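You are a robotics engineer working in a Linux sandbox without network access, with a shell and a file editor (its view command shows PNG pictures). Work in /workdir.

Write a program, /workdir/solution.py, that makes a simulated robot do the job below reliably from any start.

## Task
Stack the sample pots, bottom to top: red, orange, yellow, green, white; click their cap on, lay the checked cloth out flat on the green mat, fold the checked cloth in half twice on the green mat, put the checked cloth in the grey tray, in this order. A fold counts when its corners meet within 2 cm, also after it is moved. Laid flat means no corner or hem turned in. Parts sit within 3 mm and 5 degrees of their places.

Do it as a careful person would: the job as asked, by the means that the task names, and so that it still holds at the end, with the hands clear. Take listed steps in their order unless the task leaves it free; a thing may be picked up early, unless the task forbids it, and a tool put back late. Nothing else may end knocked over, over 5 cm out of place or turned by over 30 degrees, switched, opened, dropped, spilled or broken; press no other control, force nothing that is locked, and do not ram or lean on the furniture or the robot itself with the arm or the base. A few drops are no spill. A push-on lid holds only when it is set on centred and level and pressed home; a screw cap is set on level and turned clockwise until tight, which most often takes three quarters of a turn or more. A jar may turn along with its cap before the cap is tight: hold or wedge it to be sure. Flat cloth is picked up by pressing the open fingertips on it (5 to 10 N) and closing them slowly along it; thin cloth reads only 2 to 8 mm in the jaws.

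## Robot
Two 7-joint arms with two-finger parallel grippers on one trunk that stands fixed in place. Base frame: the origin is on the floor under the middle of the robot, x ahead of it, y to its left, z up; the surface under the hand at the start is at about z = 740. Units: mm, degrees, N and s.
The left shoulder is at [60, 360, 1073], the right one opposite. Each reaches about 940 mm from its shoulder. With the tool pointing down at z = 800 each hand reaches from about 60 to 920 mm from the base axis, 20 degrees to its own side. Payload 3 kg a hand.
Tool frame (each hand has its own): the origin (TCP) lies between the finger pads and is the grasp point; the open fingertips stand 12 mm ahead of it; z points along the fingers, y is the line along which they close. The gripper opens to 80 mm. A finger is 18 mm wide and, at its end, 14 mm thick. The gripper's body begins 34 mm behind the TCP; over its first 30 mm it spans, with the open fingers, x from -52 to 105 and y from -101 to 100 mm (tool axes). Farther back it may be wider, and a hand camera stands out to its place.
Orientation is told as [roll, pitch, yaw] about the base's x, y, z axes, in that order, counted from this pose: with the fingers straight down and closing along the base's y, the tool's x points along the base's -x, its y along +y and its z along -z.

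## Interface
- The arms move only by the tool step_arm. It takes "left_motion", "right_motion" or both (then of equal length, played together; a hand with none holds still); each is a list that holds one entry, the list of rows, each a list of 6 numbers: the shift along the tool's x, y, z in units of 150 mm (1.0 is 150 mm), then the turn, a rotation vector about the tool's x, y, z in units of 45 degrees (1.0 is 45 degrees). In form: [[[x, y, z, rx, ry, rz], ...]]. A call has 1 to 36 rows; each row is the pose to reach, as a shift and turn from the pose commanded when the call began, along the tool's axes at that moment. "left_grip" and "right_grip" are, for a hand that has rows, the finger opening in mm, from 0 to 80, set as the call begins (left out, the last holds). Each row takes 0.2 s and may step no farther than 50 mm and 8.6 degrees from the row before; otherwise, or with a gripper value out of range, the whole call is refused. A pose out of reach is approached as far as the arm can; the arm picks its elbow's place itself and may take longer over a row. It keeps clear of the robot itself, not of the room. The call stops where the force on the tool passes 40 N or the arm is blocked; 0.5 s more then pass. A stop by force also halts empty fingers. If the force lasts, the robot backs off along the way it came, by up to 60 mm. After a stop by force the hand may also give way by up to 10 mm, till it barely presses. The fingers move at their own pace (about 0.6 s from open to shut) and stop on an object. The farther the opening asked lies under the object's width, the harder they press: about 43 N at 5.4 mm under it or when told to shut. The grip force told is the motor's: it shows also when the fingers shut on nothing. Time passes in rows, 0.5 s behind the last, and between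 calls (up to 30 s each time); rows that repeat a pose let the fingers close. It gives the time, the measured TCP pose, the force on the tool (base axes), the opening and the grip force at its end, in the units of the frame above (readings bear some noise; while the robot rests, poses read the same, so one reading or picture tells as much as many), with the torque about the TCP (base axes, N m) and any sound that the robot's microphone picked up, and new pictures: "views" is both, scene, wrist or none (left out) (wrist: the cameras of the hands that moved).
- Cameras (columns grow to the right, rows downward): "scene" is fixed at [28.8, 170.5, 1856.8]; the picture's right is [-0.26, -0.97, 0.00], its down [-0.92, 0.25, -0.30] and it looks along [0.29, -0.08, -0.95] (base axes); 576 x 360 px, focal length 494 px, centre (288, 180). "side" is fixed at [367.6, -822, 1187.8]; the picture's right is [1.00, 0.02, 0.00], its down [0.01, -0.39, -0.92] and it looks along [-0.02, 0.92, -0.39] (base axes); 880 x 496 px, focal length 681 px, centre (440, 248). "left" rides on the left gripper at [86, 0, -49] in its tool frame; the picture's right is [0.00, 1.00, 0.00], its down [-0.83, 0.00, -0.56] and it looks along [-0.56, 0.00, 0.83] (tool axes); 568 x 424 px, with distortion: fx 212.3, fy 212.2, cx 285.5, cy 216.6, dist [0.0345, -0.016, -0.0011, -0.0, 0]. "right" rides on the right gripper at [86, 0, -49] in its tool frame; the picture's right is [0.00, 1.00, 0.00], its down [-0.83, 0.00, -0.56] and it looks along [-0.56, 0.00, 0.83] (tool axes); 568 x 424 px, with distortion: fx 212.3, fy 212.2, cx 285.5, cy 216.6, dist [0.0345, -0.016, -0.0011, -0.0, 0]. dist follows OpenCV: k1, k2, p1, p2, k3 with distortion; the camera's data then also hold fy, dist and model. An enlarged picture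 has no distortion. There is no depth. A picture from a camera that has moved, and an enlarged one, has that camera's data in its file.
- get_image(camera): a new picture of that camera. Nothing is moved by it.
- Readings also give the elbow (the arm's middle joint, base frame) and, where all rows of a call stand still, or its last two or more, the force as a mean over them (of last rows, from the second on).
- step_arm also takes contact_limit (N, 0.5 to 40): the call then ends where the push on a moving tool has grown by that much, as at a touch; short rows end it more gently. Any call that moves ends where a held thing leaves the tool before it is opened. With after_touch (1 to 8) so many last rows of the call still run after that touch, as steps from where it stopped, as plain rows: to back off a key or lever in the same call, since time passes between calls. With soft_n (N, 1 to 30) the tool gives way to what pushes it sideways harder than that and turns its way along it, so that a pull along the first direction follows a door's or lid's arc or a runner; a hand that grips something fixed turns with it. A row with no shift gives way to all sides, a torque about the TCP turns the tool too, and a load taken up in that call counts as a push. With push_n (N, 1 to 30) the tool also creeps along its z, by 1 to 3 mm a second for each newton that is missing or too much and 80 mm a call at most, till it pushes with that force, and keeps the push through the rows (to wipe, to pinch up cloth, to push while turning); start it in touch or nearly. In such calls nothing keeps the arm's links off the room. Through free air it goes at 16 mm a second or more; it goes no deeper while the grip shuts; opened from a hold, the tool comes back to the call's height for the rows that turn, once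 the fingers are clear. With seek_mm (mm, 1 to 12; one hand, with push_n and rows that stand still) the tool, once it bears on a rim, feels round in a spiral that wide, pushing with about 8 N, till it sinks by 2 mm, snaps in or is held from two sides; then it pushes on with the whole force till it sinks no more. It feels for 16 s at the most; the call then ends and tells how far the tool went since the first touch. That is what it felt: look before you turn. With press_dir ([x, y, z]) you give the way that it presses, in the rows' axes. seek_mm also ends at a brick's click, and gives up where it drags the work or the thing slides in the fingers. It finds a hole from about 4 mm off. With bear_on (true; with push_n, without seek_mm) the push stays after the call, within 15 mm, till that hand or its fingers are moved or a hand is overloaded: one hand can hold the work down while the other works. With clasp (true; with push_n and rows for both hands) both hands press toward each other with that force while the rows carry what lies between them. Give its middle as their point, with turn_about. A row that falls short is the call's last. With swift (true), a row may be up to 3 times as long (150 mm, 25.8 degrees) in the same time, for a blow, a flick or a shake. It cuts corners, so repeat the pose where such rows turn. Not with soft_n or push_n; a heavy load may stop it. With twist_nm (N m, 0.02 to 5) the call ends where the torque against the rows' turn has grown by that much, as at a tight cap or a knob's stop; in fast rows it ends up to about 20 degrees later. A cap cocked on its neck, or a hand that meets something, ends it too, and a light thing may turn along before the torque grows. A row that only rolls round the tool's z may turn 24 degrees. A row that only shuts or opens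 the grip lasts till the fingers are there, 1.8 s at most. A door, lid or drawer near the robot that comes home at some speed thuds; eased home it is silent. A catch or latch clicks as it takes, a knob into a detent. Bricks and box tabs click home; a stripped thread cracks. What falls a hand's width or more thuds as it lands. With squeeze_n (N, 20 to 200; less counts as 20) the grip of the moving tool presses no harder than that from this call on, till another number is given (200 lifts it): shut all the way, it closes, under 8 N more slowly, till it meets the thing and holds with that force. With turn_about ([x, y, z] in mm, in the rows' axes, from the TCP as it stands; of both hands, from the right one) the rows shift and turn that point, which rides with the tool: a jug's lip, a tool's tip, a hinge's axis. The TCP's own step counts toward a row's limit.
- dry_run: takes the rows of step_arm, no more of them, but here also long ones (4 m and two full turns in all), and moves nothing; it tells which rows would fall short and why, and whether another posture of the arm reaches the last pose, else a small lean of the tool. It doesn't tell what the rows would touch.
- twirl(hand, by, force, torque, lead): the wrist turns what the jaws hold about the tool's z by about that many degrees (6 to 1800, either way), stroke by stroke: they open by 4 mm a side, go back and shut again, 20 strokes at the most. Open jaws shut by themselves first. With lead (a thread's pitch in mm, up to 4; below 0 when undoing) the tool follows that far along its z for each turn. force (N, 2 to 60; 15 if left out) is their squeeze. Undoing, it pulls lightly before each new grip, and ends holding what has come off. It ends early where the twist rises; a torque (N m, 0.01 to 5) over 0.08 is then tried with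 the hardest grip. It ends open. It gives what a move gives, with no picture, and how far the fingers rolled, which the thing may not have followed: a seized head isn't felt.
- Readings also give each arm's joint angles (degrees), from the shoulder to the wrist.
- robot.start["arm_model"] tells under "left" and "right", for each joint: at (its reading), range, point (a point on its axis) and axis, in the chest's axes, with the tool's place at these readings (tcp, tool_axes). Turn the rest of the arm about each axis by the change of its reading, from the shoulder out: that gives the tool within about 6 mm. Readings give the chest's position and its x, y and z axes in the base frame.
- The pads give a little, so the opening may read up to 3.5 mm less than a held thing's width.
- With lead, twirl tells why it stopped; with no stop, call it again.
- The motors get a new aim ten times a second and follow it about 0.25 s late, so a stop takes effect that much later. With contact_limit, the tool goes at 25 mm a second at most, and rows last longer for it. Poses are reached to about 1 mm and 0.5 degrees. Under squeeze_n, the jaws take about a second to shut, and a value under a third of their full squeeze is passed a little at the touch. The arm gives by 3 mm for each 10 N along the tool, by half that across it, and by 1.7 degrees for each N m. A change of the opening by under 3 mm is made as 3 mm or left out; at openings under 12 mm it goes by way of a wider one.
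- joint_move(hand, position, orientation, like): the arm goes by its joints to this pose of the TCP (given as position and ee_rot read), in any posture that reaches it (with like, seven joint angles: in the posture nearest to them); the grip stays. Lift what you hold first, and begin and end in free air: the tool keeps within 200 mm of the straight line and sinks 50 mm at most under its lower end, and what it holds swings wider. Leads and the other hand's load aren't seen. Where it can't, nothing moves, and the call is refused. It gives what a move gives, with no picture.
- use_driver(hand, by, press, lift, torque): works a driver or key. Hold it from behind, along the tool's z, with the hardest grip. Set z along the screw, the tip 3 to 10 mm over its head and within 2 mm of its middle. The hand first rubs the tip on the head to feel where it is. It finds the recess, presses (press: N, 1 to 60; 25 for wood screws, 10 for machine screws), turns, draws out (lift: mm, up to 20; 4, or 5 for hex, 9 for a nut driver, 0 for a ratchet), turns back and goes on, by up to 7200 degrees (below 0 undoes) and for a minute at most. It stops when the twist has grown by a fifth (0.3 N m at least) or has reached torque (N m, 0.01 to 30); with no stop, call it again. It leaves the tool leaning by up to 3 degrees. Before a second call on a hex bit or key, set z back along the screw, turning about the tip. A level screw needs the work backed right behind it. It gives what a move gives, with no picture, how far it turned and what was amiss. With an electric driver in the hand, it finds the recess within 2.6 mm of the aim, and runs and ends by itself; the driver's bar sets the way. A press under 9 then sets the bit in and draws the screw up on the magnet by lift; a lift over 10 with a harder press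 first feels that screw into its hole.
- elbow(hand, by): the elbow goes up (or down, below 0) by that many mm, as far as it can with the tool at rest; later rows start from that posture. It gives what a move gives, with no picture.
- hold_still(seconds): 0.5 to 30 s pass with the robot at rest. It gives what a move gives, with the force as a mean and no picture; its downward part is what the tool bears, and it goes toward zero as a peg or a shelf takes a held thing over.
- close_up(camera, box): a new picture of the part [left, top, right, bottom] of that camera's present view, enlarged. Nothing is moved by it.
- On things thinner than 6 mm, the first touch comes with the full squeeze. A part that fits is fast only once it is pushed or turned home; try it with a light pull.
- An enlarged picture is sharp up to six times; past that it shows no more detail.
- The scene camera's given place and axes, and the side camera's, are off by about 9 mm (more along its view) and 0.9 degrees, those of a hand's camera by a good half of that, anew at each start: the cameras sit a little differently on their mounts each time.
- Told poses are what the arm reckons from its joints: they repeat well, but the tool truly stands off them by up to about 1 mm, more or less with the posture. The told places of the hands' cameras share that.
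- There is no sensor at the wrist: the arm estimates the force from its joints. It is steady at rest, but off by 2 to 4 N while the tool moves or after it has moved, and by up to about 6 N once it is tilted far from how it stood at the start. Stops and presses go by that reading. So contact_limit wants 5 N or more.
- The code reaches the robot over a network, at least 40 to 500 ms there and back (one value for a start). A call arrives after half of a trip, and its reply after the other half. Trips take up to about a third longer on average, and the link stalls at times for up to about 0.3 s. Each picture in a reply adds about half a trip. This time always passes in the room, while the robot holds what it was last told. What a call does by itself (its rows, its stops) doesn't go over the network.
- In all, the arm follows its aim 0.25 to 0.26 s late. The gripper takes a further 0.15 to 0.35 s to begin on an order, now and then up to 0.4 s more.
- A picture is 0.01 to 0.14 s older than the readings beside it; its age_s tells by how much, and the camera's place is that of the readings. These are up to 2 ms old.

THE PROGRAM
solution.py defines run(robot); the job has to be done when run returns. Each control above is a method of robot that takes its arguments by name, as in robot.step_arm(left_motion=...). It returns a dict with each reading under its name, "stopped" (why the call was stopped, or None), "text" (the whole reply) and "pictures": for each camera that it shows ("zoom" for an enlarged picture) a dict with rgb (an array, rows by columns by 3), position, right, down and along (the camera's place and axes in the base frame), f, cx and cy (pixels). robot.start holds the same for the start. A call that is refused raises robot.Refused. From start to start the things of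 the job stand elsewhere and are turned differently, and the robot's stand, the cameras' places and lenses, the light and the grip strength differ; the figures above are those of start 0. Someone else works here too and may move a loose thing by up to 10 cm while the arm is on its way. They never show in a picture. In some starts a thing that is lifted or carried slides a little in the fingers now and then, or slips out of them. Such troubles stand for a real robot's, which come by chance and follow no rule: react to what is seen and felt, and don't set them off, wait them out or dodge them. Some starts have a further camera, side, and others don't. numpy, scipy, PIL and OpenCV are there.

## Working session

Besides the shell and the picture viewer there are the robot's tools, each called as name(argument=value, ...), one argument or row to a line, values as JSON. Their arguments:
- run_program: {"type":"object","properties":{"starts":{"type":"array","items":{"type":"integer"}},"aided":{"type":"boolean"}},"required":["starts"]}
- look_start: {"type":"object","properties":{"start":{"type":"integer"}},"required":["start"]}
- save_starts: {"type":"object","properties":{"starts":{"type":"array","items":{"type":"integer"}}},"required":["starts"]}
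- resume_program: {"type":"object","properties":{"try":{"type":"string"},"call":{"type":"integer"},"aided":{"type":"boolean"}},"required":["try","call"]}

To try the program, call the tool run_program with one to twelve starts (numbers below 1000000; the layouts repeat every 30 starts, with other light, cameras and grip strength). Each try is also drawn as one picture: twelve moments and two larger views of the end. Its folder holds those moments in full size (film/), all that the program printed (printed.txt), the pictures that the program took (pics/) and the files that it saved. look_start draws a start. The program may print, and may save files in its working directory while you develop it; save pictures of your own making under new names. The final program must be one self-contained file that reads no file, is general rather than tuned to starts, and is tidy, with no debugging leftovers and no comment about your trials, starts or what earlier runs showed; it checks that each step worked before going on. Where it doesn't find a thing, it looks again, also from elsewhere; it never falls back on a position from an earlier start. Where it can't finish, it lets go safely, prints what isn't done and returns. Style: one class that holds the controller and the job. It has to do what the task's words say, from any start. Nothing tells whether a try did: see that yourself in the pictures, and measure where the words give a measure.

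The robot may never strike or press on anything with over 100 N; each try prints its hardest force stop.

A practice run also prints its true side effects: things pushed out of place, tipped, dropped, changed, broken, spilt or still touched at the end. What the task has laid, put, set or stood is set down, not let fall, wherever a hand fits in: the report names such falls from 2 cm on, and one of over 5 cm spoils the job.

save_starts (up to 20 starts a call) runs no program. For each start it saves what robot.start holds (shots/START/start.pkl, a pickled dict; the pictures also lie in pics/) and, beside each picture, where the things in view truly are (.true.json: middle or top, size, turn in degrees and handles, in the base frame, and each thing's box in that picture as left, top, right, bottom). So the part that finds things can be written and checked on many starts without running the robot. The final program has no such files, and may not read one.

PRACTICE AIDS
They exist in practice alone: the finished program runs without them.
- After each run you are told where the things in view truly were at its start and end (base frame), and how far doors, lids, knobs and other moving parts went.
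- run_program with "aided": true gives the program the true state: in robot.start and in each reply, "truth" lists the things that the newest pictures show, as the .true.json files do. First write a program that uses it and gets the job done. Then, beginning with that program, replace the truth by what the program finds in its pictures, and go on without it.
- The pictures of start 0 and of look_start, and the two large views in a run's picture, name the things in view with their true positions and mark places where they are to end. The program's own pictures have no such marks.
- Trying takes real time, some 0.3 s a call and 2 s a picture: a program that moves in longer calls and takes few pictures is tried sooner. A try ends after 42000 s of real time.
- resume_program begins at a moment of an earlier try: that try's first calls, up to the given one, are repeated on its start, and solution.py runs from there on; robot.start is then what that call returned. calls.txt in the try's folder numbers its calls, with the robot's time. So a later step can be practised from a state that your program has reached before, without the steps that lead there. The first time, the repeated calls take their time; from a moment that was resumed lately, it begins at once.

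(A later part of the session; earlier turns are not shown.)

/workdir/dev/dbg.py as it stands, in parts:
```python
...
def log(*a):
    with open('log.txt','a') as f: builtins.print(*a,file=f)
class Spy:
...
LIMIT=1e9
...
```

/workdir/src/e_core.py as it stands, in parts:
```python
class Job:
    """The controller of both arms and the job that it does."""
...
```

```bash
cd /workdir && cat src/g_spread.py
```

```text
    # Handling the cloth

    def see_cloth(self, hand, middle):
        """A close picture of the cloth round this middle, and the cloth in it or None."""
        picture = self.picture(hand)
        cloth = find_cloth(picture, middle)
        if cloth is None:
            return picture, None
        pixels = project(picture, cloth[::20])[0]
        box = np.clip([pixels.min(0) - 12, pixels.max(0) + 12], 0, picture["rgb"].shape[1::-1])
        picture = self.picture(hand, [int(edge) for edge in box.ravel()])
        return picture, find_cloth(picture, middle)

    def overview(self):
        """The cloth on the mat, or None."""
        for station in ([62, 0, 390], [120, -150, 390]):
            self.travel({"left": [self.raised("left", 880), (self.mat + station, tool(0, 24))]})
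            self.untwist("left")
            picture, cloth = self.see_cloth("left", self.mat)
            if cloth is not None:
                self.corners = clean_corners(picture, cloth)
                return cloth
        return None

    def edge_shift(self, hand, edge, inward):
        """The way from where the cloth's edge is expected to where it is seen, along the line that runs inward."""
        line = at(edge, TABLE + 3) + np.arange(30, -40, -0.5)[:, None] * inward
        rgb = colours_at(self.picture(hand), line[:, None] + np.arange(-6, 7)[:, None] * np.cross(inward, Z))[0]
        bare = cloth_coloured(rgb).mean(1) < 0.5
        if bare[0] or not bare.any():
            raise Setback("the cloth's edge is not where it was")
        return at(line[bare.argmax()] - edge, 0)

    def holds_cloth(self, hand):
        return 0.6 < self.opening(hand) < 25 and self.state[hand + "_gripper_force"] > 2

    def hover(self, poses, **options):
        """Brings hands over these poses, clear of the cloth."""
        self.travel({hand: [self.raised(hand, 850), (at(point, 850), axes)] for hand, (point, axes) in poses.items()},
                    **options)
        for hand, (point, axes) in poses.items():
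            if apart(self.place(hand), point) > 6 or np.linalg.norm(turn_between(self.pose(hand)[1], axes)) > 6:
                raise Setback(f"the {hand} hand does not reach the cloth")

    def press(self, poses, depth):
        """Lowers the fingertips on to what lies under these poses, and then that much deeper."""
        self.travel({hand: (point + 14 * Z, axes) for hand, (point, axes) in poses.items()}, step=25)
        pressed = {}
        for hand, (point, axes) in poses.items():
            self.move({hand: (point - 7 * Z, axes)}, step=1.5, contact_limit=5, pressing=True)
            pressed[hand] = at(point, self.place(hand)[2] - depth * max(1, apart(point, SHOULDER[hand]) / 570)), axes
        self.move(pressed, step=1.5, pressing=True)
        return pressed

    def gather(self, poses, width, depth=3, creep=0.0):
        """Presses the open fingertips on the cloth and closes them slowly.

        The poses are (point, axes, inward); for each mm that the jaws close, the hands creep that far inward.
        """
        pressed = self.press({hand: pose[:2] for hand, pose in poses.items()}, depth)
        for opening in (*np.arange(width - 5, 11, -5), 0):
            ways = {hand: (point + (width - max(opening, 6)) * creep * poses[hand][2], axes)
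                    for hand, (point, axes) in pressed.items()}
            self.move(ways, grip=opening, pressing=True)
        for _ in range(3):
            if any(self.state[hand + "_gripper_force"] < 14 for hand in ways):
                self.move(ways, grip=0, squeeze_n=20, pressing=True)

    def straddle(self, edges, hold, bite, roll):
        """Hovers over (point, inward) edges; returns the poses with one finger on the mat and one a bite inside."""
        poses = {}
        for hand, (edge, inward) in edges.items():
            axes, skew = jaws_along(hand, edge, inward, hold)
            across = turn(skew * Z) @ inward
            axes = pointed(axes, across, roll)
            inner = at(edge, TABLE) + bite * unit(inward + across)
            if outside(inner - across * (bite + GAP + 14), *self.tray) < 10:
                raise Setback("there is no room for a finger beside the tray")
            poses[hand] = tcp_over(inner - across * (bite + GAP) / 2, axes), axes, across
        self.hover({hand: pose[:2] for hand, pose in poses.items()}, grip=bite + GAP, squeeze_n=200)
        return {hand: (point + self.edge_shift(hand, *edges[hand]), *rest) for hand, (point, *rest) in poses.items()}

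    def pinch(self, edges, hold, bite=BITE, roll=1.5, creep=0.5):
        """Pinches up the cloth at (point, inward) edges."""
        for bite in bite + np.array([0, 4, 8]):
            self.gather(self.straddle(edges, hold, bite, roll), bite + GAP, creep=creep)
            edges = {hand: edge for hand, edge in edges.items() if not self.holds_cloth(hand)}
            if not edges:
                return
        raise Setback("the cloth could not be pinched up")

    def carry(self, ways, **options):
        """A move of hands that hold the cloth."""
        self.travel(ways, grip=0, **options)
        if not all(self.holds_cloth(hand) for hand in ways):
            raise Setback("the cloth slipped out of a hand")

    def let_go(self, *hands):
        self.set_grip(hands, 40)
        self.move({hand: self.raised(hand, 880) for hand in hands}, grip=40)

    def short_of(self, goals, hold, flap, height):
        """The poses from which held flaps of this length reach their (point, outward) goals."""
        axes = {hand: jaws_along(hand, *goal, hold)[0] for hand, goal in goals.items()}
        return {hand: (tcp_over(point + height * Z - flap * outward, axes[hand]), axes[hand])
                for hand, (point, outward) in goals.items()}

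    def unroll(self, goals, hold, flap, height):
        """Sets the held flaps down and strokes them out to their (point, outward) goals."""
        self.carry(self.short_of(goals, hold, flap, height), step=12)
        self.set_grip(goals, 15)
        self.move({hand: [self.shifted(hand, along * outward + rise * Z)
                          for along, rise in ((10, 0), (16, 4), (flap + 6, 4), (flap + 6, PAT - height))]
                   for hand, (_, outward) in goals.items()}, step=5, grip=15, rest=2)
        self.move({hand: self.shifted(hand, 12 * Z) for hand in goals})
        self.let_go(*goals)
        self.park("right")
        self.smoothings = 0

    def put_down(self):
        """Trails whatever a hand still holds down on to the mat, and lets go."""
        holding = [hand for hand in HANDS if self.holds_cloth(hand) and self.place(hand)[2] > TABLE + 25]
        if holding:
            for hand in HANDS:
                if hand not in holding:
                    self.let_go(hand)
                    self.move({hand: self.berth(hand)})
            middle = at((self.mat[0], self.lane), TABLE)
            spots = {hand: middle + (140 * SIDE[hand] if len(holding) > 1 else -70) * Y for hand in holding}
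            for _ in range(3):
                if not self.move({hand: [self.raised(hand, 950), (at(spot + 80 * X, max(950, self.place(hand)[2])), tool()),
                                         (spot - 120 * X + 45 * Z, tool())] for hand, spot in spots.items()}, step=30):
                    break
            self.misses += map(self.place, holding)
        self.let_go(*HANDS)

    def smooth(self, point, outward, height):
        """Strokes a corner or hem outward with the shut fingertips, and pats down the crease that a pinch has left."""
        out = point - SHOULDER["left"]
        axes = tool(nearest_turn(bearing(outward), bearing(out), 90), np.interp(apart(out, 0 * X), [320, 420], [20, 0]))
        start, end = (tcp_over(point - reach * outward, axes) for reach in (60, 16))
        self.hover({"left": (start, axes)}, grip=0)
        self.travel({"left": (start + 16 * Z, axes)}, step=25)
        self.travel({"left": [(spot, axes) for spot in (start + height * Z, end + height * Z, end + PAT * Z)]}, step=6, rest=2)
        self.travel({"left": self.raised("left", 850)})

    def drag(self, cloth, goal):
        """Draws the cloth over the mat under the fingertips until it lies square, with its middle at the goal."""
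        middle, angle = lie_of(cloth)
        spin = turn(-angle * Z)
        way = unit(goal - middle)
        axes = spin.T @ tool(0, 8)
        poses = {"left": (tcp_over(middle + 0.2 * sides_of(cloth).min() * way, axes), axes)}
        self.hover(poses, grip=70)
        point = self.press(poses, 0.7)["left"][0]
        self.travel({"left": (goal + spin @ (point - middle), spin @ axes)}, step=10, pressing=True)

    # Spreading the cloth

    @property
    def lane(self):
        """The y of the line along the mat that suits the reach of both arms and leaves room beside the tray."""
        return np.clip(270, max(self.mat[1] - 62, self.tray[0][1] + TRAY[1] / 2 + LONG / 2 + 52), self.mat[1] + 50)

    @property
    def far_hem(self):
        """The farthest x on the mat at which the right hand still takes the cloth's corner with ease."""
        return np.interp(self.lane, [280, 350], [685, 650])

    def best_corner(self, hand, holder=None):
        """The best of the corners last seen, if possible the one at a long hem's length from the hand that holds on."""
        def rated(corner):
            point, inward, score = corner
            axes, skew = jaws_along(hand, point, inward, CASTING)
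            wrist, reach = point - WRIST * axes[:, 2], apart(point, SHOULDER[hand])
            excesses = [0, 310 - reach, (420 - reach) / 7, apart(wrist, SHOULDER[hand]) - 770, abs(skew) / 3,
                        outside(point, self.mat + 30 * X, 0, MAT + [100, -20])]
            if holder == "left":
                arm = self.place("left") - SHOULDER["left"]
                excesses.append(170 + (wrist - SHOULDER["left"]) @ unit(np.cross(Z, arm)))
            return point, inward, score - max(excesses) / 60 - 0.3 * sum(apart(point, miss) < 40 for miss in self.misses)

        def worth(corner):
            point, _, score = corner
            if holder:
                return min(score, 0.55 + score / 10) - abs(apart(point, self.place(holder)) - LONG + 20) / 400
            return score + point @ heading(110) / 1000

        return max(map(rated, self.corners), key=worth)

    def pinch_corner(self, hand, corner):
        self.misses.append(corner[0])
        self.pinch({hand: corner[:2]}, CASTING, creep=0)
        self.misses = []

    def take_two_corners(self):
        """Casts the cloth over the mat from one corner until another lies open for the right hand."""
        self.pinch_corner("left", self.best_corner("left"))
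        tip, way, length = self.mat + [-105, -235, 0], heading(53), np.hypot(LONG, SHORT)
        for yaw, enough in ((20, 0.62), (80, 0.55), (-30, 0.45), (50, 0.0)):
            start, *swing = [(tip + length * (along * way + height * Z) + 50 * Z, tool(yaw)) for along, height in CAST]
            self.park("right")
            self.carry({"left": [self.raised("left", 900), (at(start[0], 1295), start[1]), start]}, rest=4)
            self.carry({"left": swing}, step=SWIFT, rest=1)
            self.travel({"right": (self.mat + [20, -230, 290], tool(0, 15))})
            picture, cloth = self.see_cloth("right", self.mat)
            if cloth is None:
                length = SHORT
                continue
            self.corners = clean_corners(picture, cloth)
            corner = self.best_corner("right", "left")
            if corner[2] > enough:
                return self.pinch_corner("right", corner)
            length = np.clip(apart(cloth, self.place("left")).max() + 40, SHORT, np.hypot(LONG, SHORT))
        raise Setback("no second corner came to lie open")

    def abreast(self, span, axes, stations):
        """Ways for both hands, this far apart across the mat, through (x, height, lean of the fingers) stations."""
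        return {hand: [(np.array([x, self.lane + SIDE[hand] * span / 2, TABLE + height]), pointed(axes[hand], X, lean))
                       for x, height, lean in stations] for hand in HANDS}

    def stretch(self, widest, axes):
        """Lifts the cloth that both hands hold and draws it taut; returns how far apart they then are."""
        span = np.clip(apart(*map(self.place, HANDS)), 290, min(widest, 460)) - 20
        self.carry(self.abreast(span, axes, [(540, 210, 0), (420, 440, 0)]), step=35)
        self.move(self.abreast(widest, axes, [(420, 440, 0)]), step=3, contact_limit=6)
        return apart(*map(self.place, HANDS))

    def fling(self, span, axes, hang, hem, way):
        """Flings the cloth along x in this way (1 or -1), and draws it back over the mat to near the x of the hem."""
        top = hang + 45
        start, *swing, end = [(hem + way * along, height, way * lean) for along, height, lean in (
            (100, top, 0), (190, top, 7), (280, top, 14), (370, top, 20), (280, top - 50, 15), (120, 50, 0), (45, 32, 0))]
        self.carry(self.abreast(span, axes, [start]), rest=3)
        self.carry(self.abreast(span, axes, swing), step=SWIFT, rest=1)
        self.carry(self.abreast(span, axes, [end]), step=20)

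    def fling_by_corners(self):
        """Gives the left hand a new corner, and flings the cloth open from it and the one in the right hand."""
        if self.holds_cloth("right") and self.flings < 4:
            self.pinch_corner("left", self.best_corner("left", "right"))
        else:
            self.let_go("right")
            self.park("right")
            self.take_two_corners()
            self.flings = 0
        axes = {"left": tool(90, 15), "right": pointed(tool(), Y, 15)}
        span = self.stretch(np.hypot(LONG, SHORT) - 60, axes)
        hang = np.interp(span, [SHORT - 10, SHORT + 10, LONG + 10, LONG + 50], [LONG, SHORT, SHORT, 290])
        self.fling(span - 25, axes, hang, 290, 1)
        self.let_go("left")
        self.flings += 1

    def lay_by_hem(self, corners, way=-1):
        """Takes the far corners, flings the cloth out and lays them down; flung away from the robot, it turns over."""
        self.pinch(corners, LAYING)
        hem = self.far_hem if way < 0 else 305
        axes = {"left": tool(84 - 36 * way, 15), "right": tool(90 + 40 * way)}
        span = self.stretch(LONG - 2 ** 0.5 * BITE, axes)
        self.fling(span - 8, axes, SHORT, hem, way)
        self.unroll(hem_corners(at((hem, self.lane), TABLE), -way * X, span + 2 ** 0.5 * (BITE - 3)), LAYING, BITE - 3, 5)

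    def spread(self, cloth):
        """Does the next thing that this cloth needs to come to lie flat."""
        corners, way = far_long_hem(self.corners), -1
        if measures(cloth, *SPREAD) and not self.holds_cloth("right"):
            dents = [dent for dent in dents_of(cloth)[:4] if dent[0] > 8]
            if self.smoothings < 2 and dents and dents[0][0] < 30:
                self.smoothings += 1
                for _, point, outward in dents:
                    self.smooth(point, outward, 9 - 2 * self.smoothings)
                return
            corners, way = far_tips(cloth), 1 if self.smoothings else -1
        elif corners is None or len(cloth) < 0.6 * LONG * SHORT or self.lays == 3:
            self.lays = 0
            return self.fling_by_corners()
        else:
            self.lays += 1
        self.let_go("right")
        tip = corners["right"][0]
        if outside(tip, *self.tray) < 36 or apart(tip, SHOULDER["right"]) > 795:
            self.park("right")
            self.drag(cloth, at((self.far_hem - SHORT / 2, self.lane), TABLE))
        else:
            self.lay_by_hem(corners, way)
```

```bash
cd /workdir && cat src/h_fold.py; cat dev/dbg.py dev/mk.sh dev/r_all.py dev/r_cloth.py
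```

```text
    # Folding and putting away

    def turn_over(self, goals, way, hold, flap, height):
        """Carries the held flaps in an arch along this way to their (point, outward) goals on the opposite edge."""
        ways = {}
        for hand, (end, end_axes) in self.short_of(goals, hold, flap, height).items():
            start, axes = self.place(hand), self.aim[hand][1]
            crown = (start + end) / 2 + 0.43 * apart(start, end) * Z
            ways[hand] = [(start + 20 * way + 40 * Z, axes), (crown, axes @ turn(turn_between(axes, end_axes) / 2)),
                          (end - 50 * way + 50 * Z, end_axes)]
        self.carry(ways, step=22)
        for hand, (point, outward) in goals.items():
            ahead = point - 35 * (outward - (outward @ way) * way)
            goals[hand] = point + self.edge_shift(hand, ahead, -way), outward
        self.unroll(goals, hold, flap, height)
        self.folds += 1

    def fold_lengthwise(self, cloth):
        left, right = (corners_of(cloth)[-1, y] for y in (1, -1))
        way = np.cross(Z, unit(left - right))
        self.pinch(far_tips(cloth), LAYING)
        self.turn_over(hem_corners((left + right) / 2, way, min(apart(left, right), LONG) - 3), way, LAYING, BITE - 3, 5)

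    def fold_across(self, cloth):
        corners = corners_of(cloth)
        edge, goal = (corners[-1, y] + 85 * unit(corners[1, y] - corners[-1, y]) for y in (-1, 1))
        way = unit(goal - edge)
        self.pinch({"left": (edge, way)}, UPRIGHT, F2[0], roll=F2[1], creep=F2[2])
        self.turn_over({"left": (goal - 3 * X, way)}, way, UPRIGHT, F2[0] - 15, 10)

    def put_in_tray(self, cloth):
        """Takes the cloth where both folds meet, so that no layer can slide, and trails it over the rim."""
        self.park("left")
        self.locate_tray()
        corners = corners_of(cloth)
        inward = unit(corners[-1, 1] - corners[1, -1])
        self.pinch({"right": (corners[1, -1], inward)}, LAYING, 60, roll=2.5, creep=0.6)
        middle, angle, _ = self.tray
        end = at(middle - 84 * heading(angle + 126), TABLE + TRAY_FLOOR + 20)

        def over_tray(*stations):
            return [(end + before * heading(angle + 134) + height * Z, tool(angle + 42)) for before, height in stations]

        lift = [self.shifted("right", 15 * inward + 50 * Z), self.shifted("right", 80 * Z)]
        self.carry({"right": lift + over_tray((220, 72))}, step=15)
        self.carry({"right": over_tray((100, 72), (45, 50), (0, 0))}, step=8)
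        self.set_grip(["right"], 16)
        self.move({"right": over_tray((0, 10), (-26, 12), (-26, 0), (-26, 0), (-20, 120))}, step=6, grip=16)

    def cloth_in_tray(self):
        """The cloth if it lies in the tray or over its rim, else None."""
        floor = at(self.tray[0], TABLE + TRAY_FLOOR)
        for _ in self.survey(floor - self.mat, floor - self.mat + [-40, 60, 0]):
            picture, cloth = self.see_cloth("right", floor)
            if cloth is not None and outside(cloth, *self.tray).min() < -40:
                return dyed_part(picture, cloth)
        return None

    def take_from_tray(self, cloth):
        inner = cloth[outside(cloth, *self.tray) < outside(cloth, *self.tray).min() + 30].mean(0)
        spot = self.tray[0] + np.clip(inner - self.tray[0], -55, 55)
        point = tcp_over(at(spot, TABLE + TRAY_FLOOR), tool())
        self.hover({"right": (point, tool())}, grip=70, squeeze_n=200)
        self.gather({"right": (point, tool(), Y)}, 70)
        self.carry({"right": self.raised("right", 1180)}, step=20)
        self.put_down()
        self.park("right")

    def check_tray(self):
        """Tells whether the cloth lies folded in the tray; if it is there but not so, it goes back on the mat."""
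        self.put_down()
        self.park("left")
        cloth = self.cloth_in_tray()
        if cloth is None:
            raise Setback("the cloth was not found")
        if self.folds == 2 and self.lies_stowed(cloth):
            return True
        self.folds = 0
        self.take_from_tray(cloth)
        return False

    def lies_stowed(self, cloth):
        return measures(cloth, (190, 160), (232, 205), 0.5) and outside(cloth, *self.tray).max() < 10

    def place_for_next_step(self):
        """Where the cloth's middle should be for the next fold or for the way into the tray, and how closely."""
        if self.folds == 0:
            return at((self.far_hem - SHORT / 2, self.lane), TABLE), 25
        if self.folds == 1:
            return self.mat + 75 * X, 30
        return at((self.tray[0][0] - 170, max(self.tray[0][1] + 272, self.mat[1] - 168)), TABLE), 14

    def tend_cloth(self):
        """Looks at the cloth and does the next thing that it needs; tells whether it then lies folded in the tray."""
        cloth = self.overview()
        if cloth is None or np.median(outside(cloth, *self.tray)) < 0:
            return self.check_tray()
        while self.folds and not measures(cloth, *FOLDED[self.folds]):
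            self.folds -= 1
        if self.holds_cloth("right") or not (self.folds or lies_flat(cloth)):
            self.spread(cloth)
            return False
        corners, (middle, angle), (goal, slack) = corners_of(cloth), lie_of(cloth), self.place_for_next_step()
        if apart(middle, goal) > slack or abs(angle) > 6 or outside(cloth, self.mat, 0, MAT).max() > 0:
            self.drag(cloth, goal)
        elif self.folds and not self.smoothings:
            self.smoothings = 1
            for y in (-1, 1)[self.folds - 1:]:
                self.smooth(corners[-1, y], unit(y * Y - X), 2 + 6 * self.folds)
        elif self.folds == 0:
            self.fold_lengthwise(cloth)
        elif self.folds == 1:
            self.fold_across(cloth)
        else:
            self.put_in_tray(cloth)
            return self.check_tray()
        return False

    def fold_cloth(self):
        for _ in range(STEPS):
            try:
                if self.tend_cloth():
                    return
            except Setback:
                self.clear_hands()
        raise GiveUp("the cloth did not come to lie as it should")

    # The whole job

    def clear_hands(self):
        self.put_down()
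        for hand in HANDS[::-1]:
            self.move({hand: self.berth(hand)})
            self.untwist(hand)

    def run(self):
        to_do = ["stacking and capping the pots", "laying out and folding the cloth, and putting it in the tray"]
        try:
            self.get_bearings()
            for step in (self.stack_pots, self.fold_cloth):
                step()
                self.clear_hands()
                del to_do[0]
        except (GiveUp, Setback, self.robot.Refused) as reason:
            print(f"Stopped, because {reason}. Not done: {'; '.join(to_do)}.")
            self.clear_hands()

# ---- development only
import builtins, pickle, time, re, traceback, sys
np.set_printoptions(precision=1,suppress=True,linewidth=200)
def log(*a):
    with open('log.txt','a') as f: builtins.print(*a,file=f)
class Spy:
    def __init__(s,r):
        s.r=r; s.start=r.start; s.Refused=r.Refused; s.truth={}; s.n=0; s.t=0; s.note(r.start)
    def note(s,o):
        for t in o.get('truth') or []: s.truth[t['name']+('_top' if 'top' in t else '')]=t
    def cloth(s):
        t=s.truth.get('checked cloth')
        if not t: return ''
        c=np.array(t['own_corners']); d=sorted(int(np.linalg.norm(c[i]-c[k])) for i in range(4) for k in range(i))
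        return f"{c.astype(int).tolist()} {t['lies_open']} top{t['top_z']:.0f} d{d}"
    def __getattr__(s,name):
        def f(**k):
            o=getattr(s.r,name)(**k); s.n+=1; s.note(o)
            fr=sys._getframe(1); names=[]
            while fr and len(names)<2:
                if fr.f_code.co_name not in('move','travel','set_grip','<dictcomp>','<listcomp>','w'): names.append(fr.f_code.co_name)
                fr=fr.f_back
            if 'left_position' in o and name!='dry_run':
                s.t=o['time_s']
                hs=[h for h in HANDS if h+'_motion' in k or k.get('hand')==h]
                ex=[l for l in o['text'].split('\n') if not l.startswith(('left_','right_','time_s','chest','left joints','right joints'))]
                ex=re.sub(r'the force on the tool changed by as much.*|; the commanded pose is now the measured one|\(the readings are from after the stop\)|approached as far as the arm can|stops so far[^N]*N','',' '.join(ex))
                log(f"#{s.n} {o['time_s']} {'<'.join(names)}",*[f"{h[0]}{np.array(o[h+'_position'])} {np.array(o[h+'_ee_rot'])} F{o[h+'_force'][2]} o{o[h+"_opening"]} g{o[h+"_gripper_force"]:.0f} j3={o[h+'_joint angles'][2]:.0f}" for h in hs],ex)
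            return o
        return f
def keep(job,name,obj):
    pickle.dump((obj,dict(job.robot.truth),job.mat,{h:job.pose(h) for h in HANDS}),open(f'{job.robot.n:03d}_{name}.pkl','wb'))
_picture=Job.picture
def picture(self,hand,box=None):
    p=_picture(self,hand,box); self.first=getattr(self,"first",None) or p; keep(self,sys._getframe(1).f_code.co_name,p); return p
Job.picture=picture
def shot(j,name,p,half,cam='side'):
    pic=j.robot.start['pictures'].get(cam) if 'pictures' in j.robot.start else None
    if pic is None:
        try: pic=list(j.robot.get_image(camera=cam)['pictures'].values())[0]; j.robot.start.setdefault('pictures',{})[cam]=pic
        except Exception: return
    (u,v),_=project(pic,p); r=half*pic['f']/((p-pic['position'])@np.array(pic['along'])); hh,ww=pic['rgb'].shape[:2]
    o=j.robot.close_up(camera=cam,box=[int(max(0,u-r)),int(max(0,v-r)),int(min(ww,u+r)),int(min(hh,v+r))])
    cv2.imwrite(f'{j.robot.n:03d}_{name}.png',list(o['pictures'].values())[0]['rgb'][...,::-1]); log('shot',name,j.robot.cloth())
def jaws(j,name,h,box=(225,190,345,290)):
    o=j.robot.close_up(camera=h,box=list(box)); cv2.imwrite(f'{j.robot.n:03d}_{name}.png',o['pictures']['zoom']['rgb'][...,::-1])
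def peek(j,name):
    if j.robot.truth:
        h=min(HANDS,key=lambda h:j.place(h)[2]); o=j.robot.get_image(camera=h); cv2.imwrite(f'{j.robot.n:03d}_{name}.png',o['pictures'][h]['rgb'][...,::-1]); log('peek',name,j.place(h).astype(int),j.robot.cloth())

def spy_on(name,before=None,after=None):
    f=getattr(Job,name)
    def w(self,*a,**k):
        if before: before(self,*a,**k)
        r=f(self,*a,**k)
        if after: after(self,r,*a,**k)
        return r
    setattr(Job,name,w)
def tell(j,cloth,tag='cloth'):
    if cloth is None: log(tag,0,'none',j.robot.cloth())
    else: log(tag, round(len(cloth)/LONG/SHORT,3), sides_of(cloth).T.ravel().astype(int), round(len(cloth)/sides_of(cloth).mean(0).prod(),3), [int(d[0]) for d in dents_of(cloth)[:3]], j.robot.cloth())
for n in 'take_two_corners fling_by_corners smooth drag fold_lengthwise fold_across put_in_tray take_from_tray fold_cloth'.split():
    spy_on(n,lambda j,*a,n=n,**k:log('DO',n))
spy_on('lay_by_hem',lambda j,hem,way=-1:log('DO','lay' if way<0 else 'flip'))
spy_on('see_cloth',after=lambda j,r,*a:tell(j,r[1]))
spy_on('cloth_in_tray',after=lambda j,r:tell(j,r,'intray'))
spy_on('stretch',after=lambda j,r,*a:log('span',r))
spy_on('edge_shift',after=lambda j,r,h,e,i:log('edge',h,round(r@i,1)))
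spy_on('lower_part',after=lambda j,r,*a:log('short',round(r,1)))
spy_on('sight',after=lambda j,r,n,top,a:log('sight',n,r[0]-top,round(r[1],1)))
spy_on('click_cap',after=lambda j,r:log('click',r))
spy_on('check_tray',after=lambda j,r:log('DONE' if r else 'REDO',j.robot.t))
spy_on('get_bearings',after=lambda j,r:log('STATE',f"j.mat=np.array({j.mat.round(2).tolist()}); j.mount={{h:np.array(v) for h,v in { {h:v.round(3).tolist() for h,v in j.mount.items()} }.items()}}"))
spy_on('locate_tray',after=lambda j,r:log('STATE',f"j.tray=(np.array({j.tray[0].round(1).tolist()}),{j.tray[1]},TRAY)"))
LIMIT=1e9
def overdue(j):
    if j.robot.t>LIMIT: raise GiveUp('practice time is over')
spy_on('tend_cloth',overdue)
Setback.__init__=lambda s,m:(log('SETBACK',m),Exception.__init__(s,m))[1]
GiveUp.__init__=lambda s,m:(log('GIVEUP',m),Exception.__init__(s,m))[1]
F2=(44,4,.55)
# usage: sh dev/mk.sh <<EOF  (run function on stdin)
cd /workdir; cat src/[a-y]_*.py dev/dbg.py - > solution.py; python3 -m py_compile solution.py && rm -rf __pycache__
def run(robot):
    global LIMIT; LIMIT=1150
    Job(Spy(robot)).run()
def run(robot):
    global LIMIT; LIMIT=450
    Job.stack_pots=Job.locate_tray
    Job(Spy(robot)).run()
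```

```bash
cd /workdir && cat > dev/r_var.py <<'EOF'
def run(robot):
    global LIMIT, F2; LIMIT=1100
    F2=[(44,4,.55),(56,4,.7),(34,5,.55)][int(robot.start['left_position'][0]*10)%3]
    log('DO F2',F2)
    Job(Spy(robot)).run()
EOF
sh dev/mk.sh < dev/r_var.py; cat dev/ev.py; ls runs | sed 's/.*start//' | sort -n | uniq | tr '\n' ' '; nproc; df -h . | tail -1
```

```text
import sys,re
short=dict(take_two_corners='cast',fling_by_corners='fl',smooth='s',drag='dr',fold_lengthwise='FOLD1',fold_across='FOLD2',put_in_tray='PUT',take_from_tray='FETCH',fold_cloth='|')
for d in sys.argv[1:]:
    out=[]; n=''; last=''
    for l in open(d+'/log.txt'):
        l=l.rstrip()
        if l.startswith('#'):
            n=l.split()[0]; f=l.split()[2].split('<')[0]
            for k,t in ((r'limit at (\d+)','F'),('left the tool','LEFT'),('blocked','BLK'),('meet','MEET'),('thud','THUD')):
                m=re.search(k,l)
                if m and not(t=='LEFT' and f=='gather'): out.append(f'{n}{f}:{t}{m.group(1) if m.groups() else ""}')
        elif l.startswith('span'): out.append('sp%d'%float(l.split()[1]))
        elif l.startswith('DO '):
            k=l.split()[1]; out.append(short.get(k,k)+(n if k not in('smooth','drag','fling_by_corners') else ''))
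        elif l.startswith('cloth'):
            m=re.search(r'\]\] ([\d.]+).* d(\[.*\])',l)
            if m:
                D=eval(m.group(2)); ex=f' m{D[5]}' if D[5]<70 else f' m{D[0]},{D[1]}' if D[1]<50 and D[2]>350 else ''
                out.append(f'({int(100*float(m.group(1)))}{ex})')
            else: out.append(f'({int(100*float(l.split()[1]))})')
        elif re.match('SETBACK|DONE|REDO|GIVE',l): out.append(n+l[:50].replace('SETBACK','!'))
    print(d[5:],' '.join(out))
0 1 2 3 4 5 7 8 9 10 11 13 15 17 18 19 30 31 32 33 37 38 39 40 41 45 47 49 60 61 62 63 67 68 69 70 71 75 77 79 2
/dev/vda        252G  4.5G   77G   6% /
```

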